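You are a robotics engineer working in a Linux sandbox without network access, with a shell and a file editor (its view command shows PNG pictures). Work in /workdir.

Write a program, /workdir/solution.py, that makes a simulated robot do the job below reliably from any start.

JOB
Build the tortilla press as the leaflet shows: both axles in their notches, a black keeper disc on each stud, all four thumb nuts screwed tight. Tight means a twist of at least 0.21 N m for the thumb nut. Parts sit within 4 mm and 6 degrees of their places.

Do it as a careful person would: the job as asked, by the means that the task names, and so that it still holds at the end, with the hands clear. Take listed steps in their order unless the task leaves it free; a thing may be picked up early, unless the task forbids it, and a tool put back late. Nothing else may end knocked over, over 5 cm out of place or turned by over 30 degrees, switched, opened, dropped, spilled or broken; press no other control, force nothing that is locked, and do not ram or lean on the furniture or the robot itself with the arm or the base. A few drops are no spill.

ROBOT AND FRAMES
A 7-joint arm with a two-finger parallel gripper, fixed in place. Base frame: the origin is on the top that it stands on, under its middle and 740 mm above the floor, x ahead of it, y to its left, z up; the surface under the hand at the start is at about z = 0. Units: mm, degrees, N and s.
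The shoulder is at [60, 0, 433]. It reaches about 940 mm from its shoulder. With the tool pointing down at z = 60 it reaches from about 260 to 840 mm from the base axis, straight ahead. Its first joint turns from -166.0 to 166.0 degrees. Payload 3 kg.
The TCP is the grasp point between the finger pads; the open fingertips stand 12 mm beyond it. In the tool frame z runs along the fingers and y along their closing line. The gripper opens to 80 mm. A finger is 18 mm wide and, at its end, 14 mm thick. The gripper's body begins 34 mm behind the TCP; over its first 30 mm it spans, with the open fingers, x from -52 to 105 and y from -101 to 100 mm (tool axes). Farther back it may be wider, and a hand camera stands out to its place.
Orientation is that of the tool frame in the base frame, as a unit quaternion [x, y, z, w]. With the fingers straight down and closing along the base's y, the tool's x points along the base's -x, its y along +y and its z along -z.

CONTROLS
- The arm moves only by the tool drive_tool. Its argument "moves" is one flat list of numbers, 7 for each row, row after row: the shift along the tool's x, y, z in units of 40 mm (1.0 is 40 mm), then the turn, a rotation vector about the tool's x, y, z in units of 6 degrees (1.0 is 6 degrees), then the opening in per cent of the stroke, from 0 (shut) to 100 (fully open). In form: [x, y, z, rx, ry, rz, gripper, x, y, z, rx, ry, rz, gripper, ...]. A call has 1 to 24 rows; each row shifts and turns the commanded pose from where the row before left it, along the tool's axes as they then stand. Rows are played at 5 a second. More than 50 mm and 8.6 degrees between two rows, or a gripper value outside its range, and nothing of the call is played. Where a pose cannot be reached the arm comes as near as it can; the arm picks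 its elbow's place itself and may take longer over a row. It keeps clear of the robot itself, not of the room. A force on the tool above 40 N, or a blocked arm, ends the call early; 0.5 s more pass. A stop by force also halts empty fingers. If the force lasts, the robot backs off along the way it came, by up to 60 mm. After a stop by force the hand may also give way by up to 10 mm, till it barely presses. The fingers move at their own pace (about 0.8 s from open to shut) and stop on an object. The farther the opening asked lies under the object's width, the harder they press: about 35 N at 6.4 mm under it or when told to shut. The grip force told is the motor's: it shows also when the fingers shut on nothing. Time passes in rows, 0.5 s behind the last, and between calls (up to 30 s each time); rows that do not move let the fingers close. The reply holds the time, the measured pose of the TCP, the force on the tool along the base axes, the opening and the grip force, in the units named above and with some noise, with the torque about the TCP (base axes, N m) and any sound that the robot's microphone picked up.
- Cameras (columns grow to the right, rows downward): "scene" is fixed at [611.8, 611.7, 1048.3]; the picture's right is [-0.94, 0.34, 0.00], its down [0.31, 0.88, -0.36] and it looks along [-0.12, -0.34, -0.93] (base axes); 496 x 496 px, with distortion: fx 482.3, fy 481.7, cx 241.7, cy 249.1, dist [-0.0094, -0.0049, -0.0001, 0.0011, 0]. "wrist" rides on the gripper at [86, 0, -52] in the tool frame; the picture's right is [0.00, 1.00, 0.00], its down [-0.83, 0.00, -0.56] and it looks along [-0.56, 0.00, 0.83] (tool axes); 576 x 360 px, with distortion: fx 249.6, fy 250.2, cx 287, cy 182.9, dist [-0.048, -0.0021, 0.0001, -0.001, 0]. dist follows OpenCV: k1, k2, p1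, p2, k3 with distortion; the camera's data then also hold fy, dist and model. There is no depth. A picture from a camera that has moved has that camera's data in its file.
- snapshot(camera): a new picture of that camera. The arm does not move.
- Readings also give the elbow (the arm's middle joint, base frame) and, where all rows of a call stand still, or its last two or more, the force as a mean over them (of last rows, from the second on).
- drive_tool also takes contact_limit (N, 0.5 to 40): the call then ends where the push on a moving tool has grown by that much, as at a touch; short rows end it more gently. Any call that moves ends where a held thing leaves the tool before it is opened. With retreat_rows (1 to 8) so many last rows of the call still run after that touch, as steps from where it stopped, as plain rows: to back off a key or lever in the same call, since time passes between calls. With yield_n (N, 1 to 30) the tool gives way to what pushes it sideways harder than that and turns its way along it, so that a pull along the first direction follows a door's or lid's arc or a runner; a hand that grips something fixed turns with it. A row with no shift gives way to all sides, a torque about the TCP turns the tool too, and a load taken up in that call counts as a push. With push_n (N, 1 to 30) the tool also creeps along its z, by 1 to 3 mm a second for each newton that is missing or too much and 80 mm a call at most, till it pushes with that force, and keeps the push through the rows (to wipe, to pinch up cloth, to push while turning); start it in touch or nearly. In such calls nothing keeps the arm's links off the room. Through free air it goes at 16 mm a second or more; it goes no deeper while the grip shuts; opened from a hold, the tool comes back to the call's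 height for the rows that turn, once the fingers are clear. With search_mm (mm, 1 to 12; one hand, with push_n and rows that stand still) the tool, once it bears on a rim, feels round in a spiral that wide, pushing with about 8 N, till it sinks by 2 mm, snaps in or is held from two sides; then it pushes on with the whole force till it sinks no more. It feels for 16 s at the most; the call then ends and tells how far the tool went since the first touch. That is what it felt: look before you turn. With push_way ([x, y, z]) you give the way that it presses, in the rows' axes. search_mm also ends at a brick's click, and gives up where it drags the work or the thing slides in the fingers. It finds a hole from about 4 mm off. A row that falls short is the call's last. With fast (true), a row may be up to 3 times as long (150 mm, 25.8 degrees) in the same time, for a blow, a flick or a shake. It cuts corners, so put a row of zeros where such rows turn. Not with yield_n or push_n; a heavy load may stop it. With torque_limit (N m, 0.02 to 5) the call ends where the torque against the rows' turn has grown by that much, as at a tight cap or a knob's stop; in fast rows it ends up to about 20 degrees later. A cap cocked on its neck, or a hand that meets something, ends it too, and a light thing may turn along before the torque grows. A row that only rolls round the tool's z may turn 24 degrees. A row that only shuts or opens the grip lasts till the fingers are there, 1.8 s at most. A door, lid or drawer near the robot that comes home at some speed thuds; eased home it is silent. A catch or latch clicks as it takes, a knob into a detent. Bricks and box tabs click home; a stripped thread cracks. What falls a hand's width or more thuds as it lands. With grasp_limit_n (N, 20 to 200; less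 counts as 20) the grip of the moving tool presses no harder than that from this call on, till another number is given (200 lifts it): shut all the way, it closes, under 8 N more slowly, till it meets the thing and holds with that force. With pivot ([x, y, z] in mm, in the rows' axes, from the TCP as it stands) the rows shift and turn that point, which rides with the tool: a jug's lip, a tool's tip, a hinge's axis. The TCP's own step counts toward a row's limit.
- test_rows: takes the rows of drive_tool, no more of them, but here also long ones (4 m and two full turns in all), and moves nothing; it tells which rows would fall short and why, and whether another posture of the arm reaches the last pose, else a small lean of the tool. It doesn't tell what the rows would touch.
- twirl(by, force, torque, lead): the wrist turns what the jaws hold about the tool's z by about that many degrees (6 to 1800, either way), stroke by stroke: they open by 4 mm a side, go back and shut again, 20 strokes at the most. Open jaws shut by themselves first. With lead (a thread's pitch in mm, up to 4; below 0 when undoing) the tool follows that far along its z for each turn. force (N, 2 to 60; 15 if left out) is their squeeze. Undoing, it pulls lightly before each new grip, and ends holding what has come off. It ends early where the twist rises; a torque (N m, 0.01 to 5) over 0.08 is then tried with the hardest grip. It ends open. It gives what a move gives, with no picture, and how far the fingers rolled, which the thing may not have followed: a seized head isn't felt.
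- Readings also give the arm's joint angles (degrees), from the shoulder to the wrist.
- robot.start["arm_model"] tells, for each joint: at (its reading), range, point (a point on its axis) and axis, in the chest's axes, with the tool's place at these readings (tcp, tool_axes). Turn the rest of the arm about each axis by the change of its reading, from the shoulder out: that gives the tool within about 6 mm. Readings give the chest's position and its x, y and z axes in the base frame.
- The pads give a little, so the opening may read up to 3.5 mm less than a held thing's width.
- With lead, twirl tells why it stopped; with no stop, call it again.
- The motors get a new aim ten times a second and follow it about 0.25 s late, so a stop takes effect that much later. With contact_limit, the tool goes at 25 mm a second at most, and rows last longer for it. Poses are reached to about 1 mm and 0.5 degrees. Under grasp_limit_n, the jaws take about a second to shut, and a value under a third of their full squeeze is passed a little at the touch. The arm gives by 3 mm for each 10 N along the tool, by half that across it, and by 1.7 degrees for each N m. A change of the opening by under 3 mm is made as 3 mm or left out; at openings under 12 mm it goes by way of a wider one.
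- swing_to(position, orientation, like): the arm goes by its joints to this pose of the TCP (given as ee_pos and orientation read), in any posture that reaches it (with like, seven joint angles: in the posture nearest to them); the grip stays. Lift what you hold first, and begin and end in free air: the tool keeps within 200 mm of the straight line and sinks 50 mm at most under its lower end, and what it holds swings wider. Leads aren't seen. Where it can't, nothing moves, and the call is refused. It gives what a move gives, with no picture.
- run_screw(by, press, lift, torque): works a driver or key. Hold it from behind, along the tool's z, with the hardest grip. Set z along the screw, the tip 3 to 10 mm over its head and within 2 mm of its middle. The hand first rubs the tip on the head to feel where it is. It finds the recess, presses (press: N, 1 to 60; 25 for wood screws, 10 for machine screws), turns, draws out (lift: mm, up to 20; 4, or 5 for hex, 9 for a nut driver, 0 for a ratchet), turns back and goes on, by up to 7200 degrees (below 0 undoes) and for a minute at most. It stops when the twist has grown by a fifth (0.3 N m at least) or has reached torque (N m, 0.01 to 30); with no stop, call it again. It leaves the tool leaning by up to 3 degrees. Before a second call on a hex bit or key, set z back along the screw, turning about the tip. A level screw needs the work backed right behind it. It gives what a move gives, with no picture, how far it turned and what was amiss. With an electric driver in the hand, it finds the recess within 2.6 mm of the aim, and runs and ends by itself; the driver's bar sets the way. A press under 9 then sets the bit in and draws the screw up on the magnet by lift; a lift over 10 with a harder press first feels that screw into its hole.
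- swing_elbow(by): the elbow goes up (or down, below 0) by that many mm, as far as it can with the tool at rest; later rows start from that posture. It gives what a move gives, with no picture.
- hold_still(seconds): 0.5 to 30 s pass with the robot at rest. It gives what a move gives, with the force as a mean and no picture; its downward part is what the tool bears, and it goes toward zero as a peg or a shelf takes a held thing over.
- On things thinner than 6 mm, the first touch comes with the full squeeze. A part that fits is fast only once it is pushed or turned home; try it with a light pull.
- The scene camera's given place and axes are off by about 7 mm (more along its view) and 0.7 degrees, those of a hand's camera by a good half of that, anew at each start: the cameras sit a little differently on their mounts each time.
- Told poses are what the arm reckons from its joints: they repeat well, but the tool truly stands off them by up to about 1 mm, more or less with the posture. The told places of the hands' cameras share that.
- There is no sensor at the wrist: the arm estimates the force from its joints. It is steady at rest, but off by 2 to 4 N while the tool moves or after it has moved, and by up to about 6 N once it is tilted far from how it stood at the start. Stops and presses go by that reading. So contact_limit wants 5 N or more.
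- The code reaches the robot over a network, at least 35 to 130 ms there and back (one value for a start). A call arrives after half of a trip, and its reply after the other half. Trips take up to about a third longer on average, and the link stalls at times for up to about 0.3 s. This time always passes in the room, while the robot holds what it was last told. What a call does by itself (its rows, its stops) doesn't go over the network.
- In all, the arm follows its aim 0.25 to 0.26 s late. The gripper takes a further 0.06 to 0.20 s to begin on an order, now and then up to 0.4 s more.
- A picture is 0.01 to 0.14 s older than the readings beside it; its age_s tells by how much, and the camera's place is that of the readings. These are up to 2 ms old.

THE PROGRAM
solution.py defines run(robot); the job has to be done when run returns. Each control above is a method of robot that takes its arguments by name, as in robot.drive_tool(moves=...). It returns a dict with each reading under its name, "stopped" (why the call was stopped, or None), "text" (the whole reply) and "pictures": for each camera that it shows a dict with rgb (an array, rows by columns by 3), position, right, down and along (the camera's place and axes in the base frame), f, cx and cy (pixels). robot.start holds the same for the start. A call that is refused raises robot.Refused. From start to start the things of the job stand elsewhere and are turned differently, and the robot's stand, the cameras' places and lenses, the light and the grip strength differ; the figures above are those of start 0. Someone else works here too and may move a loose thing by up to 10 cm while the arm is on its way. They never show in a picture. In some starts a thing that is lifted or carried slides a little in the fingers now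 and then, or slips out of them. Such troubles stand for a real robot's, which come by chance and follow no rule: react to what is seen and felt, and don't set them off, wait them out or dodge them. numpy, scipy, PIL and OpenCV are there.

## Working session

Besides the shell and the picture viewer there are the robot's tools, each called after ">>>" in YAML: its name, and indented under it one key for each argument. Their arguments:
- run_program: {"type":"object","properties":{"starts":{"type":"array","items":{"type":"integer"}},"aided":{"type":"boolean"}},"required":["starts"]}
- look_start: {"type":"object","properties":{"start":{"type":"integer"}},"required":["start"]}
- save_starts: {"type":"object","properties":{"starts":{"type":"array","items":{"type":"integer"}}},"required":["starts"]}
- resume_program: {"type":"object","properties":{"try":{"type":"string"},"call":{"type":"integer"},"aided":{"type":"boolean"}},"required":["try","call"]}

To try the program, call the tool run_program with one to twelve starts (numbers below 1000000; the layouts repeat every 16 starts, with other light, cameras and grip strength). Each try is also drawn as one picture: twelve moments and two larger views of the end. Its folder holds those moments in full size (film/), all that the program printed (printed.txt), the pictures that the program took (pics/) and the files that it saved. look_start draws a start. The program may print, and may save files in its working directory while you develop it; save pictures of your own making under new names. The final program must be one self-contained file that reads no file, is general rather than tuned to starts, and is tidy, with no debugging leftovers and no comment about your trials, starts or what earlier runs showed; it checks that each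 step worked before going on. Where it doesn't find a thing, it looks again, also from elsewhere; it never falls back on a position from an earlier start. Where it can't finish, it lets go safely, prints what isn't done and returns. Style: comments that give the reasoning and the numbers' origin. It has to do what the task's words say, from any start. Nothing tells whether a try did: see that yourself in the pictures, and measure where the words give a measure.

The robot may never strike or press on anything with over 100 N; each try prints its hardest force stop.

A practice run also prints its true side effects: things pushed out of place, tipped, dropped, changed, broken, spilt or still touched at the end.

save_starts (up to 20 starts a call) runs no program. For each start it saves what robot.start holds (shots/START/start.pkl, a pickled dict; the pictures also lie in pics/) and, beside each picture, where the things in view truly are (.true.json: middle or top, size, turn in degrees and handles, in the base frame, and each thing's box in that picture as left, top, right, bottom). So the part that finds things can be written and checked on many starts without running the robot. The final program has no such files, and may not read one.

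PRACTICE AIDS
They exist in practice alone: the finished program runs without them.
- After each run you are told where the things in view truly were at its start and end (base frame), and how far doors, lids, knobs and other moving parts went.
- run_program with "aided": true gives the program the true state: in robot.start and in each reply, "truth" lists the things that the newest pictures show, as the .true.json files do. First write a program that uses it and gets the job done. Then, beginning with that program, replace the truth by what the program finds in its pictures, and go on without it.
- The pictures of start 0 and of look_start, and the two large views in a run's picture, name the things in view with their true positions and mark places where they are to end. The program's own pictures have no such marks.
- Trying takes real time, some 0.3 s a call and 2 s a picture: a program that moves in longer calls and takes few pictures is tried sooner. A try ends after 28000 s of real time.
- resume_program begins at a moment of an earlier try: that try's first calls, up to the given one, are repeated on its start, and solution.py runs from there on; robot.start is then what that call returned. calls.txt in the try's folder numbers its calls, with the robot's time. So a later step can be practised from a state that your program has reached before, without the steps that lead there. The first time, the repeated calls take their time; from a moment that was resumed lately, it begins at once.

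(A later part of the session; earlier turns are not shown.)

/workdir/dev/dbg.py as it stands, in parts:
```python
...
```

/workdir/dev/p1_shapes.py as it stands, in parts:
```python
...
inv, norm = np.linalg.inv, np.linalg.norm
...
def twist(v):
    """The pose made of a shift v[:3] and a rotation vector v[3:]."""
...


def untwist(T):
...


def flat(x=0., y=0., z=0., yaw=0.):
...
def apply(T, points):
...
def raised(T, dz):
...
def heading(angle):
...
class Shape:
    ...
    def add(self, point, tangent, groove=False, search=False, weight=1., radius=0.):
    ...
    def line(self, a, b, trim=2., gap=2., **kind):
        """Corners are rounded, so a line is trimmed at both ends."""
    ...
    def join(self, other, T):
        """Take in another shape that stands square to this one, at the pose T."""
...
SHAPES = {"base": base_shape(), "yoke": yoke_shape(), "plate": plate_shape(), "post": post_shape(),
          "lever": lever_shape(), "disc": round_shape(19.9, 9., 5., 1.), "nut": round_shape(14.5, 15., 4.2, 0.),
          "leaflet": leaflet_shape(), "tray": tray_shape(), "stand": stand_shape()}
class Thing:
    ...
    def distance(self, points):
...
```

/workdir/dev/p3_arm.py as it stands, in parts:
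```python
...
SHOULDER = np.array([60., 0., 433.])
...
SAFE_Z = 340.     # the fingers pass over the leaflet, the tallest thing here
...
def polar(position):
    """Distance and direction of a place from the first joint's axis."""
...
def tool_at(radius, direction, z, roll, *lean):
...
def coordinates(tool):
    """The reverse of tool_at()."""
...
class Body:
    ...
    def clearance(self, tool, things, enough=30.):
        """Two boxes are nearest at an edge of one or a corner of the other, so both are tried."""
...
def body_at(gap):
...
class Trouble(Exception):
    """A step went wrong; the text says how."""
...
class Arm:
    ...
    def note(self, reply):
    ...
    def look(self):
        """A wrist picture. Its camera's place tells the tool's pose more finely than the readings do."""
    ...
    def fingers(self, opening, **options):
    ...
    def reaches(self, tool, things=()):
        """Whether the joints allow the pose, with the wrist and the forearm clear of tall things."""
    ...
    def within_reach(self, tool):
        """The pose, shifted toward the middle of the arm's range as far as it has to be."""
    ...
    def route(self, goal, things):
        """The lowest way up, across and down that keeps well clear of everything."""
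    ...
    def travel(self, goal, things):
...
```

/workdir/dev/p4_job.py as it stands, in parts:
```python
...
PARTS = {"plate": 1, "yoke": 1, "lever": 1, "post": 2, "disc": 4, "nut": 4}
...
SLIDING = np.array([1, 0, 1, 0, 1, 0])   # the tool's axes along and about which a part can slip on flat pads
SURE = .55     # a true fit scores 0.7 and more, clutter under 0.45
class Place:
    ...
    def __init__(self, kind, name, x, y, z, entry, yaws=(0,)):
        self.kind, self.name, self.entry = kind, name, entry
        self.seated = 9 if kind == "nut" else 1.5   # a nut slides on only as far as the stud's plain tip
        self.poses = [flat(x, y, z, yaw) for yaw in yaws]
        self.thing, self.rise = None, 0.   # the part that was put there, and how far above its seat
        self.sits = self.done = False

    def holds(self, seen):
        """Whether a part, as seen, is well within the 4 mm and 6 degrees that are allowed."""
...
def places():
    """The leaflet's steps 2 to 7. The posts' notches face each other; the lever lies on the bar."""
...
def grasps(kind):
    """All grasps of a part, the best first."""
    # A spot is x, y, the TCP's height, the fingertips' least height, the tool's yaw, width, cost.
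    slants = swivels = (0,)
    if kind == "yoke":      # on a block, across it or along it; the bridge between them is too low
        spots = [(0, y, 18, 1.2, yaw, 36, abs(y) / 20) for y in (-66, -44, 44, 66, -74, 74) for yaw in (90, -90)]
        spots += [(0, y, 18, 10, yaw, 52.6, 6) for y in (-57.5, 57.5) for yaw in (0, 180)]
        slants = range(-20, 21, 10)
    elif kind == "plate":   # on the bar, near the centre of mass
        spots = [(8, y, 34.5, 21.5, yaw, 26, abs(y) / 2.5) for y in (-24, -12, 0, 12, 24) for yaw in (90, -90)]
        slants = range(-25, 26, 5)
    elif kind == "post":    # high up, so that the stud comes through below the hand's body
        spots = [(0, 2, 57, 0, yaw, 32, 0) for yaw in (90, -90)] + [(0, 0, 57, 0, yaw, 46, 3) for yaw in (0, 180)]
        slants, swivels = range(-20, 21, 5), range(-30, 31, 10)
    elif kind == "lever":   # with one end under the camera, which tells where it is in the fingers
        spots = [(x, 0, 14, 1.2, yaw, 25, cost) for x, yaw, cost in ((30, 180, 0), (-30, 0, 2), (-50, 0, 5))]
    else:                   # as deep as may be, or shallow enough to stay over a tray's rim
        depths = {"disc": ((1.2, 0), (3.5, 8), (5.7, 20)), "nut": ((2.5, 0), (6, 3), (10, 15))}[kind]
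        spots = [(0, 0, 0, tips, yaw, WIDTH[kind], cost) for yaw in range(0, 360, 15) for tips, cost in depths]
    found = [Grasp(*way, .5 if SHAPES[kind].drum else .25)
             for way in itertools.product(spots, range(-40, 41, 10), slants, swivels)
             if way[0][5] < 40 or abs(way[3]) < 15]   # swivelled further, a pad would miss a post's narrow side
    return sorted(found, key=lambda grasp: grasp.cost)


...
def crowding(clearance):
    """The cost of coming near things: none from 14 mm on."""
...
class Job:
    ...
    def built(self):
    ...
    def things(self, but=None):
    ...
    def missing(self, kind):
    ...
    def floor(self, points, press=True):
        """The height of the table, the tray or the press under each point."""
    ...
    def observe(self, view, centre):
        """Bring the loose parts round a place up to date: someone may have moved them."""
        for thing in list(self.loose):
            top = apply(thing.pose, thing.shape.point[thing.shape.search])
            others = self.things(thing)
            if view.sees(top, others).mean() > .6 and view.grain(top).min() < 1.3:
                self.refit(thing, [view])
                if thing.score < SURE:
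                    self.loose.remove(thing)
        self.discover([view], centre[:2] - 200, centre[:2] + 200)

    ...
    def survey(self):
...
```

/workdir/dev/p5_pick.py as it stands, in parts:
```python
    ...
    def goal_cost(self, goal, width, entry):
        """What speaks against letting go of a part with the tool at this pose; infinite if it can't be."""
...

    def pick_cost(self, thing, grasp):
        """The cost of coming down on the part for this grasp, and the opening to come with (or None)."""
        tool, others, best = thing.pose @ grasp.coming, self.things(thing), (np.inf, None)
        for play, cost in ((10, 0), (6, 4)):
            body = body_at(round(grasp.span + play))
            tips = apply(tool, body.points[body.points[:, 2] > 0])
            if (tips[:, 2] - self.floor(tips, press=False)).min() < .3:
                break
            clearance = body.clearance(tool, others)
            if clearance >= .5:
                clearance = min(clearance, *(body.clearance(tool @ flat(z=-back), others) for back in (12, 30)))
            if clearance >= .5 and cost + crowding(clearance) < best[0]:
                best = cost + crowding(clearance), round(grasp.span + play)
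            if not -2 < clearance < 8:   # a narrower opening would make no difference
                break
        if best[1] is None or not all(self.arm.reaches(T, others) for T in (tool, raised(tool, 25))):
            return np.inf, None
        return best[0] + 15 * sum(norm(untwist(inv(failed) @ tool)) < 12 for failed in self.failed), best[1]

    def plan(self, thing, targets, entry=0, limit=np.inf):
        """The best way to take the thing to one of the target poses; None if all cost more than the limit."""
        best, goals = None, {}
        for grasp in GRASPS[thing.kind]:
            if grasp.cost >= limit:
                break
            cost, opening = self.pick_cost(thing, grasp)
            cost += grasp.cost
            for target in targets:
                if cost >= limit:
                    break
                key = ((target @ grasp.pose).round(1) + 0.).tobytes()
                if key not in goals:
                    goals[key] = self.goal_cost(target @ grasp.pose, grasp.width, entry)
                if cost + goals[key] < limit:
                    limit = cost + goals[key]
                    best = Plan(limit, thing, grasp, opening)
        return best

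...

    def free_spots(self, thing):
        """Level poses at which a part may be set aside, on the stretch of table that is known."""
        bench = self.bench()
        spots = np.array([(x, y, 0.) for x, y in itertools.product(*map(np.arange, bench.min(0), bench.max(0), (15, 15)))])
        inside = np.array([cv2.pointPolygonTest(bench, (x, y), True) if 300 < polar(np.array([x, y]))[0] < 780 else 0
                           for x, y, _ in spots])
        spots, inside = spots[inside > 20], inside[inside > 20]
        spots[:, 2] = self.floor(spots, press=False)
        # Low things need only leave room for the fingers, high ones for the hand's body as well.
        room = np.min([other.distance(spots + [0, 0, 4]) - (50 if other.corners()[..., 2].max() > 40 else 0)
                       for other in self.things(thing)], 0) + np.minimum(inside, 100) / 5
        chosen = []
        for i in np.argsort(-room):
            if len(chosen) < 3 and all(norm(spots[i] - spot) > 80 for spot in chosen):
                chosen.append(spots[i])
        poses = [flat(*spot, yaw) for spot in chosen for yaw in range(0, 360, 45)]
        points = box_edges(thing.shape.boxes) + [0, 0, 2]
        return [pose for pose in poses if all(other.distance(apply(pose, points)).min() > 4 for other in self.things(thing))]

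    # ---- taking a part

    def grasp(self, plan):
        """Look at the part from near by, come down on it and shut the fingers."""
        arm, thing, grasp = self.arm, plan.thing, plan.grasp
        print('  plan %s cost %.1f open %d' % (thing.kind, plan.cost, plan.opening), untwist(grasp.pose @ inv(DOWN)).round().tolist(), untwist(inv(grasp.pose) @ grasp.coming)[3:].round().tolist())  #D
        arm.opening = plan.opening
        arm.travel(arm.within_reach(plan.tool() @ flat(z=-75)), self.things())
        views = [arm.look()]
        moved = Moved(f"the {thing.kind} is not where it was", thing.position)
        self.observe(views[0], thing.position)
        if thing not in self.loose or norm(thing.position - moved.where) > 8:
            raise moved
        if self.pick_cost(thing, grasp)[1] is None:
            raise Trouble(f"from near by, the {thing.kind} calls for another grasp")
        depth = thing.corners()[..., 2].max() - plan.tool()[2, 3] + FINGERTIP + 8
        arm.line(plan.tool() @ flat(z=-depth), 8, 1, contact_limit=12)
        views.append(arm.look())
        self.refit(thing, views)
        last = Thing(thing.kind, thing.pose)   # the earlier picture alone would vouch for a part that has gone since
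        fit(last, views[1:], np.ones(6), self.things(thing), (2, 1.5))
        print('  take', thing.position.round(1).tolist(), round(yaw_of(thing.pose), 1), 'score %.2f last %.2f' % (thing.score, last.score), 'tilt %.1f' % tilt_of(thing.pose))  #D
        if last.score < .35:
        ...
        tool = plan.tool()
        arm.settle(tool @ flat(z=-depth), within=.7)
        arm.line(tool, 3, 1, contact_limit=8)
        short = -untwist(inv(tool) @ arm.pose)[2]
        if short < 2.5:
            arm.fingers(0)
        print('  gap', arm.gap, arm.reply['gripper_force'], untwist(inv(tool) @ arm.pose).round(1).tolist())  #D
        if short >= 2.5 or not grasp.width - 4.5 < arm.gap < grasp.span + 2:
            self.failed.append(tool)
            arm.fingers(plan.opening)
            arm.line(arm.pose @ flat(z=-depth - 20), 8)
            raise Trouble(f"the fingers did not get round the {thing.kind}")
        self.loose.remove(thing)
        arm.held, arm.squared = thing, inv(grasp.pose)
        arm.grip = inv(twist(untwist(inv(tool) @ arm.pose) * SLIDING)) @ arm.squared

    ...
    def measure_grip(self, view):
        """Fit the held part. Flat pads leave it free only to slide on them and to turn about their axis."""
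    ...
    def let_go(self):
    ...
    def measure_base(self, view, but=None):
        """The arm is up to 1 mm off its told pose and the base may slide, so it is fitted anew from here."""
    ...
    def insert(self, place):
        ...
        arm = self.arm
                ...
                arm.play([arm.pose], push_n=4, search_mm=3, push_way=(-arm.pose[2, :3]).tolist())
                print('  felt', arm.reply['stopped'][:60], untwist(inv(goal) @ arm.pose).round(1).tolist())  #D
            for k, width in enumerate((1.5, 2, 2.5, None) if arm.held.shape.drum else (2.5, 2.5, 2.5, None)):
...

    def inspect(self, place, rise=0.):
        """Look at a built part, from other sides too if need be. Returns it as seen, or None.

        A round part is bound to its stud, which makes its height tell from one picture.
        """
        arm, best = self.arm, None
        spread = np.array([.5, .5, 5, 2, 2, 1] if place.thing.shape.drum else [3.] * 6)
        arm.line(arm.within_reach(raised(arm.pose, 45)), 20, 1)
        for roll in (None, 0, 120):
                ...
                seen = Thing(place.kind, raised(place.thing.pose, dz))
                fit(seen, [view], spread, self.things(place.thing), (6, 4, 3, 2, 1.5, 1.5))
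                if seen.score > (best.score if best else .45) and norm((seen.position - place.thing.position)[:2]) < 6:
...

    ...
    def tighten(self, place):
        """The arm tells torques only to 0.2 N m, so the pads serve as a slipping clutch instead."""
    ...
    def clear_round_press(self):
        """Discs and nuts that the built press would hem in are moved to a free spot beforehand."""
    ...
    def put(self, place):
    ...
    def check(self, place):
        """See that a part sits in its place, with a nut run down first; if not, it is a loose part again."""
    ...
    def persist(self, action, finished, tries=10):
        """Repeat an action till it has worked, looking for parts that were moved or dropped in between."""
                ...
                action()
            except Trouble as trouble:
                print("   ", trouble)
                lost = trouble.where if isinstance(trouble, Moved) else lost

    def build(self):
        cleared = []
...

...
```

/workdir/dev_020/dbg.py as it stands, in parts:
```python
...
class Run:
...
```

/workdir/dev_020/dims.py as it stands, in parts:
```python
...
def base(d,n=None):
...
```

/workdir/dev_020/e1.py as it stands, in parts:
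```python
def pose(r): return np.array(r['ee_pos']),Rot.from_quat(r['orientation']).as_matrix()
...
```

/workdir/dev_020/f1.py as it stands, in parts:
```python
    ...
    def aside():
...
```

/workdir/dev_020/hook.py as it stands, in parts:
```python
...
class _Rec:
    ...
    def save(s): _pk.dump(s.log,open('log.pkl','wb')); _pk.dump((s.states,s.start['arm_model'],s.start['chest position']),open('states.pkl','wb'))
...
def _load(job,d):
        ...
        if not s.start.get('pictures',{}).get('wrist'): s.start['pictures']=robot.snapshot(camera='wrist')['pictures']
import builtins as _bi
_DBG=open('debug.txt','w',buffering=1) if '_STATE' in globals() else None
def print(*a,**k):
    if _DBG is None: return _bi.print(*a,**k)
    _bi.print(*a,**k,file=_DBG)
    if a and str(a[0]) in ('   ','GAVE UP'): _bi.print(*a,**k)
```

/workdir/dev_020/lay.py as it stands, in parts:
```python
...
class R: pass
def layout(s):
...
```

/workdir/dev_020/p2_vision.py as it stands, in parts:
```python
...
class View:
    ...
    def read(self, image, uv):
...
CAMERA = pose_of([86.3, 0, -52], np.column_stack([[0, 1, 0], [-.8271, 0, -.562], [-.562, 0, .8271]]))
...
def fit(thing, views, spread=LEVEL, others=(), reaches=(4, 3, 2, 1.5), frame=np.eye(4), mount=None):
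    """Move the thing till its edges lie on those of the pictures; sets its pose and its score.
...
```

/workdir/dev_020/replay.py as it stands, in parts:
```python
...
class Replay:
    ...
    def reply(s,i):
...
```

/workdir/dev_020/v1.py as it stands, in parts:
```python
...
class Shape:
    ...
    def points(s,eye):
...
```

```bash
cd /workdir/dev; cat > ed.py <<'E'
def sub(f,a,b,n=1):
    s=open(f).read(); assert s.count(a)==n,(f,a[:60],s.count(a)); open(f,'w').write(s.replace(a,b))
def between(f,a,b,new):
    s=open(f).read(); assert s.count(a)==1,(a,s.count(a)); i=s.index(a); j=s.index(b,i+len(a)); open(f,'w').write(s[:i]+new+s[j:])
E
python - <<'E'
from ed import *
f='p4_job.py'
between(f,'    def view_from(','    def scene_view','''    def viewpoint(self, target, z, roll, tip=0):
        """The tool's pose for a picture of the target from the TCP height z, and how far reach has forced it aside."""
        tool = tool_at(*polar(target), z, roll) @ twist([0, 0, 0, 0, tip, 0])
        ray = tool[:3, :3] @ CAMERA[:3, :3] @ [0, -.15, 1]  # a little above the picture's middle: no fingers
        eye = apply(tool, CAMERA[:3, 3])
        tool[:2, 3] += (target - eye - ray * (target[2] - eye[2]) / ray[2])[:2]
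        wanted, tool, body = tool[:2, 3], self.arm.within_reach(tool), self.arm.body()
        while tool[2, 3] < SAFE_Z and not (body.clearance(tool, self.things()) > 20
                                           and self.arm.reaches(tool, self.things())):
            tool = self.arm.within_reach(raised(tool, 25))
        return tool, norm(tool[:2, 3] - wanted)

    def view_from(self, target, z, roll, tip=0):
        self.arm.travel(self.viewpoint(target, z, roll, tip)[0], self.things())
        return self.arm.look()

    def search(self, around):
        """Look for the parts that are not accounted for, outward from some places.

        The hand keeps to the known stretch of table: a wall may stand anywhere beyond it.
        """
        bench = self.bench()
        spots = [apply(self.base.pose, np.array([x, y, 0.])) for x, y in itertools.product(range(-800, 801, 160), repeat=2)]
        spots = [spot for spot in spots if cv2.pointPolygonTest(bench, spot[:2].tolist(), True) > -130
                 and 180 < polar(spot)[0] < 950
                 and all(thing.distance(spot[None] + [0, 0, 70])[0] > 0 for thing in (self.stand, self.leaflet))]
        spots.sort(key=lambda spot: norm(spot - around, axis=1).min())
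        # From a second side, what was hidden or glaring shows.
        for spot, side in [(spot, side) for group in (around, spots) for side in (0, 1) for spot in group]:
            if not any(self.missing(kind) for kind in PARTS):
                return
            rolls = sorted((0, 100, 180, -80), key=lambda roll: self.viewpoint(spot, 200, roll)[1] // 40 + (
                roll == (180 if polar(spot)[0] > 600 else 0) and not 340 < polar(spot)[0] < 600))
            self.observe(self.view_from(spot, 200, rolls[side]), spot)
            print('  searched', spot.round().tolist(), rolls[side], {k: self.missing(k) for k in PARTS if self.missing(k)})  #D

''')
E
python - <<'E'
from lay import *
job=layout(14)
for r in (190,213,260,330,400,600,700,780,850,900):
    spot=np.r_[SHOULDER[:2],0]+r*heading(0 if r<500 else -20); out=[]
    for roll in (0,100,180,-80):
        T,d=job.viewpoint(spot,200,roll); C=T@CAMERA; q=[apply(inv(C),spot+[0,0,z]) for z in (4,68)]
        out.append((round(d),round(T[2,3]),[(p[:2]/p[2]*250+[287,183]).round().astype(int).tolist() for p in q]))
    print(r,*out)
E
```

```text
190 (156, 200, [[287, -44], [287, -66]]) (108, 200, [[373, 176], [392, 211]]) (84, 200, [[287, 207], [287, 245]]) (120, 200, [[177, 148], [151, 180]])
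213 (132, 200, [[287, -3], [287, -9]]) (84, 200, [[356, 168], [371, 203]]) (60, 200, [[287, 191], [287, 229]]) (96, 200, [[199, 146], [178, 178]])
260 (84, 200, [[287, 63], [287, 78]]) (48, 200, [[328, 159], [337, 192]]) (12, 200, [[287, 157], [287, 190]]) (60, 200, [[232, 145], [219, 177]])
330 (12, 200, [[287, 137], [287, 168]]) (0, 200, [[287, 147], [287, 179]]) (0, 200, [[287, 147], [287, 179]]) (0, 200, [[287, 147], [287, 179]])
400 (0, 200, [[287, 147], [287, 179]]) (0, 200, [[287, 147], [287, 179]]) (0, 200, [[287, 147], [287, 179]]) (0, 200, [[287, 147], [287, 179]])
600 (0, 200, [[287, 147], [287, 179]]) (0, 200, [[287, 147], [287, 179]]) (0, 200, [[287, 147], [287, 179]]) (0, 200, [[287, 147], [287, 179]])
700 (0, 200, [[287, 147], [287, 179]]) (0, 200, [[287, 147], [287, 179]]) (0, 200, [[287, 147], [287, 179]]) (0, 200, [[287, 147], [287, 179]])
780 (0, 200, [[287, 147], [287, 179]]) (0, 200, [[287, 147], [287, 179]]) (12, 200, [[287, 137], [287, 168]]) (0, 200, [[287, 147], [287, 179]])
850 (12, 200, [[287, 157], [287, 190]]) (60, 200, [[232, 136], [218, 167]]) (84, 200, [[287, 63], [287, 78]]) (48, 200, [[330, 152], [340, 185]])
900 (72, 200, [[287, 199], [287, 237]]) (108, 200, [[186, 127], [160, 156]]) (132, 200, [[287, -3], [287, -9]]) (96, 200, [[372, 158], [391, 191]])
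```

```bash
cd /workdir/dev; cat /tmp/k2a.txt /tmp/k2b.txt | tail -9; python - <<'E'
from ed import *
f='p4_job.py'
between(f,'    def viewpoint(','    def search','''    def view_from(self, target, z, roll, tip=0):
        """A wrist picture of the target, from the TCP height z, with the tool at this roll."""
        tool = tool_at(*polar(target), z, roll) @ twist([0, 0, 0, 0, tip, 0])
        ray = tool[:3, :3] @ CAMERA[:3, :3] @ [0, -.15, 1]  # a little above the picture's middle: no fingers
        eye = apply(tool, CAMERA[:3, 3])
        tool[:2, 3] += (target - eye - ray * (target[2] - eye[2]) / ray[2])[:2]
        tool, body = self.arm.within_reach(tool), self.arm.body()
        while tool[2, 3] < SAFE_Z and not (body.clearance(tool, self.things()) > 20
                                           and self.arm.reaches(tool, self.things())):
            tool = self.arm.within_reach(raised(tool, 25))
        self.arm.travel(tool, self.things())
        return self.arm.look()

''')
between(f,'        # From a second side, what was hidden','    def scene_view','''        # From a second side, what was hidden or glaring shows. Near the robot the camera has to look inward.
        for spot, side in [(spot, side) for group in (around, spots) for side in (0, 1) for spot in group]:
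            if not any(self.missing(kind) for kind in PARTS):
                return
            self.observe(self.view_from(spot, 200, 100 if side else 180 if polar(spot)[0] < 330 else 0), spot)
            print('  searched', spot.round().tolist(), side, {k: self.missing(k) for k in PARTS if self.missing(k)})  #D

''')
sub(f,'''             if way[0][5] < 40 or abs(way[3]) < 15]   # swivelled further, a pad would miss a post's narrow side
''','''             if way[0][5] < 40 or np.hypot(*way[2:]) < 500 / way[0][5] - 4]   # a wide part wedges sooner
''')
sub(f,"((30, 180, 0), (-30, 0, 2), (-50, 0, 5))","((30, 180, 0), (-30, 0, 5), (-50, 0, 8))")
f='p5_pick.py'
between(f,'    def pick_cost(','    def plan(self','''    def room_for(self, thing, grasp, opening):
        """The clearance with which the open fingers come down for this grasp."""
        tool, others, body = thing.pose @ grasp.coming, self.things(thing), body_at(opening)
        tips = apply(tool, body.points[body.points[:, 2] > 0])
        sunk = (self.floor(tips, press=False) - tips[:, 2]).max() + .2
        if sunk > 0:
            return -sunk
        clearance = body.clearance(tool, others)
        return clearance if clearance < -2 else min(clearance, *(body.clearance(tool @ flat(z=-back), others) for back in (12, 30)))

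    def pick_cost(self, thing, grasp):
        """The cost of this grasp as the part lies, and the opening to come with (or None)."""
        tool, others, best = thing.pose @ grasp.coming, self.things(thing), (np.inf, None)
        for play, cost in ((10, 0), (6, 4)):
            clearance = self.room_for(thing, grasp, round(grasp.span + play))
            if clearance >= .5 and cost + crowding(clearance) < best[0]:
                best = cost + crowding(clearance), round(grasp.span + play)
            if not -2 < clearance < 8:   # a narrower opening would make no difference
                break
        if best[1] is None or not all(self.arm.reaches(T, others) for T in (tool, raised(tool, 25))):
            return np.inf, None
        before = self.arm.within_reach(tool @ flat(z=-75))
        if not self.arm.reaches(before) or body_at(best[1]).clearance(before, others) < .5:
            return np.inf, None
        return best[0] + 15 * sum(norm(untwist(inv(failed) @ tool)) < 12 for failed in self.failed), best[1]

''')
between(f,'    def free_spots(','    # ---- taking a part','''    def free_spots(self, thing):
        """Level poses at which a part may be set aside: the roomiest on the stretch of table that is known."""
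        bench, others, cell = self.bench(), self.things(thing), 8.
        x, y = np.meshgrid(*map(np.arange, bench.min(0), bench.max(0), (cell, cell)))
        spots = np.c_[x.ravel(), y.ravel(), np.zeros(x.size)]
        spots[:, 2] = self.floor(spots, press=False)
        gaps = np.array([other.distance(spots + [0, 0, 4]) for other in others]
                        + [[cv2.pointPolygonTest(bench, spot, True) for spot in spots[:, :2].tolist()]])
        # Low things need only leave room for the fingers, high ones for the hand's body as well.
        needs = np.array([50 * (other.corners()[..., 2].max() > 40) for other in others] + [0])
        gap, room = (a.min(0).reshape(x.shape).astype(np.float32) for a in (gaps, gaps - needs[:, None]))
        remote = np.maximum(abs(norm(spots[:, :2] - SHOULDER[:2], axis=1) - 500) - 170, 0)   # near a limit of reach
        poses = []
        for yaw in range(0, 360, 45):
            foot = np.zeros((35, 35), np.uint8)
            corners = Thing(thing.kind, flat(yaw=yaw)).corners().reshape(-1, 3)[:, :2] / cell + 17
            cv2.fillConvexPoly(foot, cv2.convexHull(corners.round().astype(np.int32)), 1)
            least_gap, least_room = (cv2.erode(a, foot, borderType=cv2.BORDER_CONSTANT, borderValue=0).ravel() for a in (gap, room))
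            worth = np.where(least_gap > 8, np.minimum(least_room, 45) - remote / 2, -np.inf)
            for _ in range(3):
                if worth.max() > -np.inf:
                    poses.append(flat(*spots[worth.argmax()], yaw))
                    worth[norm(spots - poses[-1][:3, 3], axis=1) < 80] = -np.inf
        return poses

''')
sub(f,'''        arm.opening = plan.opening
        arm.travel(arm.within_reach(plan.tool()''','''        self.failed.append(plan.tool())   # until it has worked, so that a next try takes another grasp
        arm.opening = plan.opening
        arm.travel(arm.within_reach(plan.tool()''')
sub(f,'''        if self.pick_cost(thing, grasp)[1] is None:
''','''        if self.room_for(thing, grasp, plan.opening) < -1:   # the hand's model is that much on the safe side
''')
sub(f,'''            self.failed.append(tool)
            arm.fingers(plan.opening)''','''            arm.fingers(plan.opening)''')
sub(f,'''        self.loose.remove(thing)
        arm.held, arm.squared''','''        self.failed.pop()
        self.loose.remove(thing)
        arm.held, arm.squared''')
sub(f,"arm.reply['stopped'][:60]","str(arm.reply['stopped'])[:60]")
sub(f,'''            except Trouble as trouble:
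                print("   ", trouble)''','''            except (Trouble, self.robot.Refused) as trouble:
                print("   ", trouble)''')
E
time python f1.py 0 1 2 3 4 5 6 7 & (cd /workdir/dev; sleep 2; python f1.py 8 9 10 11 12 13 14 15); wait
```

```text
020_start16 48 531 534
020_start19 48 496 499
020_start24 41 433 436
020_start25 42 458 461
020_start28 45 486 489
020_start29 <class 'TypeError'> 'NoneType' object is not subscriptable
020_start29 12 115 116
0 | yoke8L plate8t10s10 post3 post5t10 lever10 disc4 disc4 disc2 disc12(c4) nut6 nut6 nut6 nut6 29s
8 | yoke12t10L plate11s20 drag plate1 post4 post8t10 lever9 disc5 disc5 disc3 disc3 nut6 nut6 nut6 nut8 28s
1 | yoke8L plate10t20s-10 post3 post4 lever1 disc4 disc4 disc2 disc7t10 nut6 nut6 nut10 nut12 26s
9 | yoke13t20L plate13s25 drag plate3s5 post3 post4 lever10 disc4 disc4 disc2 disc20(c1) nut6 nut6 nut8 nut12 40s
2 | yoke8L plate23t20s25 drag plate8t10s10 post3 post4 lever10 disc4 disc4 disc3 disc3 nut6 nut6 nut8 nut12 33s
10 | yoke10t10L plate12t30s-5 post3 post15s20 lever1 disc4 disc4 disc8 disc15(c5)t10 nut6 nut6 nut11t10 nut14(c5) 40s
3 | yoke8L plate18t20s25 drag plate5s10 post6t10 post3 lever9t30 disc4 disc4 disc2 disc22(c2) nut6 nut6 nut8 nut18(c3) 55s
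  early disc [407.0, 241.0, 0.0] inf
11 disc20(c2)t10 ->[166, 479] | yoke16t10s-10 plate18t20s25 drag plate5s10 post7L post9s-10 lever2 disc4 disc4 disc2 disc2 nut6 nut8 nut16t20 nut25(c2)t10 57s
4 | yoke9L plate8t10s10 post3 post26(c2)t10s5L ->[147, 412] post3 lever10t30 disc4 disc4 disc2 disc19(c3)t10 nut6 nut6 nut8 nut51(c2)t40 47s
12 | yoke13t20L plate14t30 post3 post18s-20 lever10t30 disc4 disc4 disc8t10 disc15(c6)t10 nut6 nut6 nut6 nut8 23s
13 | yoke8L plate5t10s5 post3 post7t20 lever10 disc4 disc5 disc4 disc8t10 nut6 nut6 nut8 nut14(c5) 18s
5 | yoke8L plate21t30s25 drag plate8s15 post3 post7t10 lever10 disc4 disc4 disc3 disc8t10 nut6 nut6 nut6 nut7 27s
14 | yoke7L plate19t20s25 drag plate6s10 post4 post10t20 lever8t30 disc5 disc5 disc3 disc8t10 nut6 nut6 nut6 nut6 32s
6 | yoke8L plate13t10s20 drag plate3s5 post3 post12L lever9t30 disc4 disc4 disc2 disc3 nut6 nut6 nut6 nut27t40 29s
15 | yoke8L plate6t20 post4 post12L lever10 disc4 disc4 disc2 disc4 nut6 nut6 nut8 nut14(c5) 21s
7 | yoke8L plate8t20s5 post7L post13w20 lever2 disc4 disc4 disc2 disc7 nut6 nut6 nut6 nut8 21s
real	4m26.932s
user	2m27.921s
sys	0m0.205s
```

```bash
cd /workdir/dev; python - <<'E'
from ed import *
sub('p4_job.py','''np.hypot(*way[2:]) < 500 / way[0][5] - 4]   # a wide part wedges sooner''','''np.hypot(*way[2:]) < 6]   # held the long way, a part would stay wedged askew''')
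E
sleep 120; cat /tmp/k2a.txt /tmp/k2b.txt | tail -12; ls grips_*; cat > k3.py <<'E'
from dbg import *
import glob
# for each in-grip picture: score of the expected fit and all distinct rivals
out=[]
for f in sorted(glob.glob('grips_*.pkl'))[int(sys.argv[1])::2]:
    run=f[6:-4]; U=Run(run); D=pickle.load(open(f,'rb')); bad=0
    for d in D:
        v=U.V[d['n']]; v.pose=v.told@twist(d['mount'])
        exp=twist(untwist(d['grip'] @ inv(d['squared'])) * SLIDING) @ d['squared']
        t=Thing(d['kind'],d['pose']@exp); fit(t,[v],np.array([5,.5,5,1,8,1]),(),(4,3,2,1.5,1.5),frame=inv(exp))
        ch=untwist(d['after']@inv(d['grip'])); c0=untwist(inv(d['pose'])@t.pose@inv(d['grip']))
        if t.score<.62 or abs(ch).max()>2.5 or d['score']>t.score+.03:
            bad+=1
            if bad<9: print(run[4:],d['n'],d['kind'],'exp %.2f'%t.score,c0,'| old %.2f'%d['score'],ch,'lum',int(v.rgb[150:330,200:380].mean()))
E
python k3.py 0 > /tmp/o0 & python k3.py 1 > /tmp/o1; wait; cat /tmp/o0 /tmp/o1
```

```text
020_start27 16 86 93
020_start28 45 486 489
020_start29 <class 'TypeError'> 'NoneType' object is not subscriptable
020_start29 12 115 116
020_start30 <class 'Trouble'> the lever post 2 could not be put in place
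020_start30 19 376 384
020_start20 <class 'Trouble'> the lever post 2 could not be put in place
020_start20 23 120 127
020_start22 <class 'Trouble'> the lever post 2 could not be put in place
020_start22 9 117 122
020_start23 <class 'Trouble'> the lever post 2 could not be put in place
020_start23 10 110 113
grips_020_start16.pkl
grips_020_start19.pkl
grips_020_start20.pkl
grips_020_start22.pkl
grips_020_start23.pkl
grips_020_start24.pkl
grips_020_start25.pkl
grips_020_start26.pkl
grips_020_start27.pkl
grips_020_start28.pkl
grips_020_start29.pkl
grips_020_start30.pkl
start16 97 post exp 0.56 [-0.7 -0.1  0.3 -0.5  0.  -0.9] | old 0.56 [-0.7 -0.1  0.3 -0.5  0.  -0.9] lum 68
start16 104 post exp 0.59 [ 0.  -0.  -0.  -0.1 -0.1  0. ] | old 0.59 [ 0.  -0.  -0.  -0.1 -0.1  0. ] lum 67
start16 175 lever exp 0.57 [-0.1  0.3 -1.6  0.2 -0.3 -0.1] | old 0.67 [-0.4 -0.2  0.1 -0.1  1.4  0.4] lum 70
start16 178 lever exp 0.59 [ 0.1  0.1 -0.6  0.5 -0.1 -0.3] | old 0.63 [ 0.2 -0.1 -1.4  0.2  1.4 -0.7] lum 69
start16 183 lever exp 0.61 [ 0.1  0.  -0.3 -0.8  0.6 -0. ] | old 0.65 [-0.1  0.3  0.8  0.  -1.4  0.4] lum 72
start16 199 disc exp 0.59 [-0.   0.1 -0.2  0.2 -0.2 -0. ] | old 0.63 [-0.3  0.1  0.1  0.2 -0.8  0. ] lum 89
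start16 272 disc exp 0.58 [-0.2  0.2 -0.4 -0.2 -0.4 -0. ] | old 0.62 [-0.5  0.2  0.1 -0.1 -1.5 -0. ] lum 63
start16 275 disc exp 0.61 [-0.2 -0.   0.   0.   0.5 -0. ] | old 0.65 [-0.2 -0.   0.2 -0.   0.3  0. ] lum 69
start20 64 plate exp 0.49 [ 0.3  0.7  0.5  0.3  0.4 -0.1] | old 0.77 [ 0.2  0.1  2.3 -0.9  0.3 -0. ] lum 48
start20 86 post exp 0.60 [ 0.8  0.1 -0.8  0.3 -1.2  0.1] | old 0.60 [ 0.8  0.1 -0.8  0.3 -1.2  0.1] lum 48
start20 107 post exp 0.20 [ 4.5 -0.6 -3.   0.7  3.1 -0.2] | old 0.66 [-2.3 -0.3 -1.2 -3.1 -1.   1.1] lum 43
start20 111 post exp 0.62 [-0.  0.  0.  0. -0. -0.] | old 0.62 [-0.  0.  0.  0. -0. -0.] lum 45
start25 182 disc exp 0.59 [ 0.1  0.  -0.3 -0.1 -1.5 -0. ] | old 0.70 [-9.6 -0.  -6.7  0.9 29.2 -0.2] lum 38
start27 52 disc exp 0.55 [-0.3  0.   0.4 -0.2 -1.3 -0. ] | old 0.76 [-10.8   0.1  -9.2  -1.   38.9   0.2] lum 88
start27 70 yoke exp 0.21 [ 0.5 -0.8  0.6 -0.4 -1.1  0.2] | old 0.26 [ 0.  0. -0. -0.  0.  0.] lum 68
start27 73 yoke exp 0.18 [ 1.7 -0.4 -0.4 -0.1  0.9 -0.1] | old 0.28 [ 0.  0. -0. -0.  0.  0.] lum 66
start27 74 yoke exp 0.25 [ 2.5 -0.6 -1.   0.1 -0.1 -0. ] | old 0.31 [ 0.  0. -0. -0.  0.  0.] lum 76
start27 75 yoke exp 0.24 [ 2.4 -0.6 -0.9  0.1 -0.5  0.1] | old 0.31 [ 0.  0. -0. -0.  0.  0.] lum 71
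start27 76 yoke exp 0.22 [ 2.5 -0.6 -1.1  0.2 -0.1 -0. ] | old 0.28 [ 0.  0. -0. -0.  0.  0.] lum 76
start27 77 yoke exp 0.23 [ 2.4 -0.6 -1.  -0.1  0.1 -0.1] | old 0.30 [ 0.  0. -0. -0.  0.  0.] lum 75
start27 78 yoke exp 0.23 [ 2.4 -0.6 -1.   0.   0.5 -0.1] | old 0.31 [ 0.  0. -0. -0.  0.  0.] lum 71
start29 104 post exp 0.59 [-0.3 -0.1  0.  -0.   0.4  0.3] | old 0.65 [-10.3  -0.1  -3.7  -0.   23.2   0.7] lum 70
start19 114 plate exp 0.54 [ 0.3  0.1  1.   0.1 -0.1 -0. ] | old 0.73 [ 0.2  0.   2.3 -0.7  0.  -0. ] lum 53
start19 214 lever exp 0.67 [-0.3 -0.3  2.6 -0.5  0.8  0.1] | old 0.67 [-0.3 -0.3  2.6 -0.5  0.8  0.1] lum 73
start19 217 lever exp 0.59 [ 0.1  0.2 -0.5  0.3 -0.8 -0.1] | old 0.63 [ 0.1  0.3 -0.1  0.5 -1.5  0.1] lum 63
start19 299 disc exp 0.61 [-0.4  0.1  1.   0.2 -1.9  0.1] | old 0.61 [-0.4  0.1  1.   0.2 -1.9  0.1] lum 63
start19 301 disc exp 0.52 [ 0.2 -0.  -0.6 -0.   1.4 -0. ] | old 0.52 [ 0.2 -0.  -0.6 -0.   1.4 -0. ] lum 71
start24 137 post exp 0.66 [ 0.1 -0.  -0.1  0.  -0.1  0. ] | old 0.72 [ 0.8 -0.2 -0.5 -0.1 -0.8  0.4] lum 90
start24 179 disc exp 0.54 [ 0.1  0.1 -0.1  0.3 -0.2  0. ] | old 0.54 [ 0.1  0.1 -0.1  0.3 -0.2  0. ] lum 72
start24 184 disc exp 0.52 [-0.   0.   0.1 -0.  -0.3 -0. ] | old 0.52 [-0.   0.   0.1 -0.  -0.3 -0. ] lum 58
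start24 200 disc exp 0.54 [ 0.1  0.   0.1 -0.  -0.3  0. ] | old 0.54 [ 0.1  0.   0.1 -0.  -0.3  0. ] lum 73
start26 63 yoke exp 0.16 [-1.4 -0.9 -0.1 -0.3  0.   0.4] | old 0.27 [ 0.  0.  0.  0. -0.  0.] lum 40
start26 66 yoke exp 0.28 [ 0.5 -0.8 -0.7 -1.  -0.6 -0.5] | old 0.42 [ 0.  0.  0.  0. -0.  0.] lum 72
start26 67 yoke exp 0.22 [ 0.5 -0.8 -0.6 -1.  -0.9 -0.4] | old 0.41 [ 0.  0.  0.  0. -0.  0.] lum 65
start26 68 yoke exp 0.23 [ 0.2 -0.6 -0.5 -0.8 -0.6 -0.3] | old 0.41 [ 0.  0.  0.  0. -0.  0.] lum 64
start26 69 yoke exp 0.23 [ 0.3 -0.8 -0.6 -0.9 -0.5 -0.5] | old 0.42 [ 0.  0.  0.  0. -0.  0.] lum 67
start26 70 yoke exp 0.24 [ 0.2 -0.8 -0.4 -0.9 -0.7 -0.4] | old 0.43 [ 0.  0.  0.  0. -0.  0.] lum 68
start26 71 yoke exp 0.24 [ 0.4 -0.7 -0.6 -0.9 -0.7 -0.4] | old 0.39 [ 0.  0.  0.  0. -0.  0.] lum 67
start26 72 yoke exp 0.24 [-0.2 -0.8 -0.2 -0.7 -0.7 -0.2] | old 0.44 [ 0.  0.  0.  0. -0.  0.] lum 68
start28 208 disc exp 0.17 [ 2.  -0.2 -1.4  0.1  7.2 -0. ] | old 0.74 [ 0.  -0.2  4.8 -0.   0.9 -0. ] lum 78
start28 225 disc exp 0.58 [ 0.3  0.1 -0.2  0.1 -0.5  0. ] | old 0.62 [ 0.2  0.  -0.1  0.  -0.8  0. ] lum 79
start28 228 disc exp 0.61 [ 0.8 -0.  -0.4  0.   0.3  0. ] | old 0.61 [ 0.8 -0.  -0.4  0.   0.3  0. ] lum 64
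start28 232 disc exp 0.56 [-0.1 -0.   0.3 -0.3 -0.8 -0.1] | old 0.56 [-0.1 -0.   0.3 -0.3 -0.8 -0.1] lum 61
start28 248 disc exp 0.59 [-0.3  0.   0.4  0.2 -0.5  0. ] | old 0.63 [-0.5  0.   0.6  0.2 -0.8  0. ] lum 80
start28 253 disc exp 0.56 [-0.  -0.   0.2  0.  -0.5  0. ] | old 0.56 [-0.  -0.   0.2  0.  -0.5  0. ] lum 69
start28 278 disc exp 0.70 [ 0.1 -0.1  0.9  0.3 -3.5  0.2] | old 0.70 [ 0.1 -0.1  0.9  0.3 -3.5  0.2] lum 85
start28 281 disc exp 0.50 [ 2.   0.3 -0.8 -0.3  6.7 -0.1] | old 0.57 [ 1.3 -0.1  3.1  0.1 -4.6  0. ] lum 73
start30 88 plate exp 0.57 [-0.1  0.5  0.8  0.1 -0.2 -0.2] | old 0.74 [-0.4  0.   2.7  0.9 -0.2 -0. ] lum 84
```

```bash
cd /workdir/dev; python - <<'E'
from ed import *
between('p5_pick.py','    def measure_grip(','    # ---- setting it down','''    def measure_grip(self, view):
        """Fit the held part. Flat pads leave it free only to slide on them and to turn about their axis."""
        arm, thing = self.arm, self.arm.held
        square, wedged = np.array([5, .5, 5, 1, 8, 1]), np.array([5, 2, 5, 5, 5, 5])
        near, wide = (4, 3, 2, 1.5, 1.5), (16, 12, 8, 6, 4, 3, 2, 1.5, 1.5)
        expected = twist(untwist(arm.grip @ inv(arm.squared)) * SLIDING) @ arm.squared
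        tries = [(expected, square, near), (arm.grip, square, near), (expected, square, wide)]
        tries += [(twist([x, 0, z, 0, turn, 0]) @ expected, square, wide) for turn in (0, 8, -8, 16, -16, 25, -25, 35, -35)
                  for x, z in ((0, 2), (0, 5), (6, 0), (-6, 0))]
        tries += [(twist([0, 0, 0, a, 0, b]) @ expected, wedged, wide) for a, b in itertools.product((0, 6, -6), repeat=2)]
        best = -np.inf
        for k, (grip, spread, reaches) in enumerate(tries):
            rival = Thing(thing.kind, arm.pose @ grip)
            fit(rival, [view], spread, (), reaches, frame=inv(grip))
            # A part turned far round can show much the same outline, so such a fit has to be far better.
            turned = norm(untwist(inv(arm.pose @ arm.grip) @ rival.pose)[3:])
            merit = rival.score - .012 * max(0, turned - 3)
            if merit > best + .03:
                best, thing.pose, thing.score = merit, rival.pose, rival.score
            if k > 1 and best > .62:
                break
        print('  grip', untwist(inv(arm.pose) @ thing.pose @ inv(arm.grip)).round(1).tolist(), '%.2f' % thing.score, k, arm.gap)  #D
        if best < .42:
            return False
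        arm.grip = inv(arm.pose) @ thing.pose
        if thing.kind == "lever":   # its far end is hidden; the pads tell its heading better than its near end does
            arm.grip = twist(untwist(arm.grip @ inv(arm.squared)) * SLIDING) @ arm.squared
        return True

''')
E
cat > k4.py <<'E'
from dbg import *
import glob,builtins,common
for f in sorted(glob.glob('grips_*.pkl'))[int(sys.argv[1])::2]:
    run=f[6:-4]; U=Run(run); D=pickle.load(open(f,'rb')); bad=0; job=U.job(D[0]['n']); a=job.arm
    Job.measure_grip.__globals__['print']=lambda *x,**k:0
    for d in D:
        v=U.V[d['n']]; v.pose=v.told@twist(d['mount'])
        a.held=Thing(d['kind'],np.eye(4)); a.grip=d['grip']; a.squared=d['squared']; a.pose=d['pose']
        t0=time.time(); ok=job.measure_grip(v); ch=untwist(a.grip@inv(d['after']))
        if not ok or abs(ch).max()>1.2:
            bad+=1
            if bad<5: builtins.print(run[4:],d['n'],d['kind'],ok,'%.2f'%a.held.score,untwist(a.grip@inv(d['grip'])),'| old %.2f'%d['score'],untwist(d['after']@inv(d['grip'])),'%.1fs'%(time.time()-t0))
E
python k4.py 0 > /tmp/o0 & python k4.py 1 > /tmp/o1; wait; cat /tmp/o0 /tmp/o1
```

```text
start16 178 lever True 0.59 [ 0.1  0.2 -0.6  0.1 -0.1 -0.4] | old 0.63 [ 0.2 -0.1 -1.4  0.2  1.4 -0.7] 0.6s
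start25 182 disc True 0.59 [ 0.1  0.  -0.3 -0.1 -1.5 -0. ] | old 0.70 [-9.6 -0.  -6.7  0.9 29.2 -0.2] 0.5s
start27 52 disc True 0.59 [-0.6  0.   0.8 -0.1 -2.5 -0. ] | old 0.76 [-10.8   0.1  -9.2  -1.   38.9   0.2] 0.5s
start27 70 yoke True 0.80 [ -0.6  -1.8   0.2 -10.2   0.1  -0.2] | old 0.26 [ 0.  0. -0. -0.  0.  0.] 0.8s
start27 73 yoke True 0.86 [ -0.5  -1.8   0.1 -10.4   0.5  -0.5] | old 0.28 [ 0.  0. -0. -0.  0.  0.] 0.8s
start27 74 yoke True 0.85 [ -0.5  -1.8   0.1 -10.4   0.5  -0.5] | old 0.31 [ 0.  0. -0. -0.  0.  0.] 0.8s
start29 104 post True 0.59 [-0.3 -0.1  0.  -0.   0.4  0.3] | old 0.65 [-10.3  -0.1  -3.7  -0.   23.2   0.7] 0.5s
start19 301 disc True 0.57 [ 0.4 -0.7 -0.8 -2.3  1.7  1.3] | old 0.52 [ 0.2 -0.  -0.6 -0.   1.4 -0. ] 0.5s
start26 63 yoke True 0.72 [-0.7 -1.2  0.8 -9.8  0.2  0.3] | old 0.27 [ 0.  0.  0.  0. -0.  0.] 0.7s
start26 66 yoke True 0.77 [-1.4 -1.1  1.8 -8.5 -0.   0.5] | old 0.42 [ 0.  0.  0.  0. -0.  0.] 0.7s
start26 67 yoke True 0.78 [-1.4 -1.1  1.8 -8.5 -0.   0.5] | old 0.41 [ 0.  0.  0.  0. -0.  0.] 0.7s
start26 68 yoke True 0.78 [-1.4 -1.1  1.9 -8.4 -0.   0.6] | old 0.41 [ 0.  0.  0.  0. -0.  0.] 0.7s
start28 232 disc True 0.59 [ 0.8  0.2 -0.9  0.   1.4  0. ] | old 0.56 [-0.1 -0.   0.3 -0.3 -0.8 -0.1] 0.5s
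start28 283 disc True 0.57 [ 1.6  0.   0.3  0.  -4.1  0. ] | old 0.61 [ 1.4 -0.   0.7  0.  -5.3  0.1] 0.5s
```

```bash
cd /workdir/dev; python - <<'E'
from ed import *
f='p5_pick.py'
sub(f,"merit = rival.score - .012 * max(0, turned - 3)","merit = rival.score - .012 * max(0, turned - 3) - .1 * (spread is wedged)")
s=open(f).read(); i=s.index('    def build(self):')
s=s[:i]+'''    def review(self):
        """A last look at the whole press from two sides; a part that is seen out of place is not done."""
        views = []
        for roll in (0, 120):
            views.append(self.view_from(self.base.position + [0, 0, 60], 230, roll))
            self.measure_base(views[-1])
        for place in self.places:
            seen = Thing(place.kind, place.thing.pose)
            fit(seen, views, place.spread, self.things(place.thing), (6, 4, 3, 2, 1.5, 1.5))
            print('  review', place.kind, untwist(inv(place.thing.pose) @ seen.pose).round(1).tolist(), '%.2f' % seen.score)  #D
            place.done &= seen.score < SURE or place.holds(seen)

    def build(self):
        cleared = [1] if self.built() else []  #D
        self.persist(lambda: cleared.append(self.clear_round_press()), lambda: cleared, 4)
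        for place in self.places:
            print(place.name)
            self.persist(lambda: self.check(place) if place.thing else self.put(place), lambda: place.sits, 16)
            if not place.sits:
                raise Trouble(f"the {place.name} could not be put in place")
        for place in self.places:
            self.persist(lambda: self.tighten(place), lambda: place.done, 4)
        self.review()

    def withdraw(self):
        """Put down whatever is held, if need be just where it is, and take the hand clear."""
        arm = self.arm
        self.persist(lambda: None, lambda: not arm.held, 3)
        if arm.held:
            arm.line(raised(arm.pose, -arm.pose[2, 3]), 4, contact_limit=6)
            self.let_go()
        arm.line(arm.within_reach(raised(arm.pose, 40)), 8, contact_limit=15)
        arm.travel(arm.within_reach(raised(arm.pose, max(0, 280 - arm.pose[2, 3]))), self.things())
'''
open(f,'w').write(s)
sub(f,'''        """Look at a built part, from other sides too if need be. Returns it as seen, or None.

        A round part is bound to its stud, which makes its height tell from one picture.
        """
        arm, best = self.arm, None
        spread = np.array([.5, .5, 5, 2, 2, 1] if place.thing.shape.drum else [3.] * 6)
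''','''        """Look at a built part, from other sides too if need be. Returns it as seen, or None."""
        arm, best = self.arm, None
''')
sub(f,"fit(seen, [view], spread, self.things(place.thing), (6, 4, 3, 2, 1.5, 1.5))","fit(seen, [view], place.spread, self.things(place.thing), (6, 4, 3, 2, 1.5, 1.5))")
sub('p4_job.py','''        self.poses = [flat(x, y, z, yaw) for yaw in yaws]
''','''        self.poses = [flat(x, y, z, yaw) for yaw in yaws]
        # For a fit: a round part is bound to its stud, which makes its height tell from one picture.
        self.spread = np.array([.5, .5, 5, 2, 2, 1] if SHAPES[kind].drum else [3.] * 6)
''')
E
cat > e4.py <<'E'
def run(robot):
    rec=_Rec(robot); rec.quiet=True
    try:
        job=Job(rec)
        def work():
            if _STATE: _load(job,_STATE)
            else: job.survey()
            job.build()
        for step in (work,job.withdraw):
            try: step()
            except (Trouble,robot.Refused) as e: print('GAVE UP',e)
        if not all(p.done for p in job.places): print('GAVE UP',len([p.name for p in job.places if not p.done]),[p.name for p in job.places if not p.done][0])
    finally: rec.save()
E
python - <<'E'
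from ed import *
sub('hook.py',"    if a and str(a[0]) in ('   ','GAVE UP'): _bi.print(*a,**k)","    if a and str(a[0]) in ('   ','GAVE UP') and str(a) not in _SEEN and len(_SEEN)<8: _SEEN.add(str(a)); _bi.print(' '.join(map(str,a))[:110])")
sub('hook.py',"import builtins as _bi\n","import builtins as _bi\n_SEEN=set()\n")
E
cat > h3.py <<'E'
from dbg import *
for s in (20,30):
    U=Run(f'020_start{s}'); 
    ks=sorted(U.states); n=max(k for k in ks if k<len(U.R.log)-9) if s==30 else max(k for k in ks if k<len(U.R.log)-3); job=U.job(n); a=job.arm
    r=[x[2] for x in U.R.log[:n+1] if isinstance(x[2],dict) and 'ee_pos' in x[2]][-1]; a.note(r)
    print(s,n,'at',coordinates(a.pose),np.round(r['joint angles']),a.held and a.held.kind,a.reaches(a.pose))
    goal=raised(min([sp@inv(a.grip) for sp in job.free_spots(a.held)],key=lambda g:job.goal_cost(g,a.gap+2,0)),40)
    print(' goal',coordinates(goal),a.reaches(goal))
    t0=time.time(); W=a.route(goal,job.things()); body=a.body(); print('%.1fs'%(time.time()-t0),len(W))
    print([(*coordinates(T)[:4].round().astype(int).tolist(),round(body.clearance(T,job.things())),int(a.reaches(T))) for T in W[::2]])
    print('max row',np.max([[norm(untwist(inv(x)@y)[:3]),norm(untwist(inv(x)@y)[3:])] for x,y in zip([a.pose]+W,W)],0))
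E
python h3.py
```

```text
20 123 at [242.   25.9  82.4 -60.1 -11.1  -3.9  -0. ] [ 58.  28. -16. 173.  12. -16.  67.] post True
 goal [421.2  77.5 100.3  58.2   8.5   4.6   0. ] True
  winding 0 38
2.1s 38
[(247, 27, 83, -57, 14, 1), (257, 30, 84, -51, 19, 1), (266, 33, 85, -44, 18, 1), (276, 36, 86, -38, 17, 1), (286, 38, 87, -31, 16, 1), (295, 41, 88, -25, 21, 1), (305, 44, 89, -19, 25, 1), (315, 47, 90, -12, 27, 1), (324, 50, 91, -6, 27, 1), (334, 52, 92, 1, 28, 1), (344, 55, 93, 7, 29, 1), (353, 58, 94, 13, 21, 1), (363, 61, 94, 20, 21, 1), (373, 64, 95, 26, 26, 1), (382, 66, 96, 33, 25, 1), (392, 69, 97, 39, 26, 1), (402, 72, 98, 45, 28, 1), (412, 75, 99, 52, 30, 1), (421, 78, 100, 58, 30, 1)]
max row [11.3  4.6]
30 374 at [239.6 -14.3  85.1 -33.8  -6.8   7.3   0. ] [-101.  -51.  129.  163.  100.   37.  -21.] post True
 goal [326.4 -10.4 100.2  55.   -0.3  -0.7  -0. ] True
0.0s 18
[(240, -14, 109, -34, 30, 1), (247, -14, 133, -27, 30, 1), (261, -13, 133, -15, 30, 1), (275, -13, 133, -2, 30, 1), (289, -12, 133, 11, 30, 1), (303, -12, 133, 23, 30, 1), (317, -11, 133, 36, 30, 1), (331, -11, 133, 49, 30, 1), (326, -10, 100, 55, 30, 1)]
max row [35.   6.7]
```

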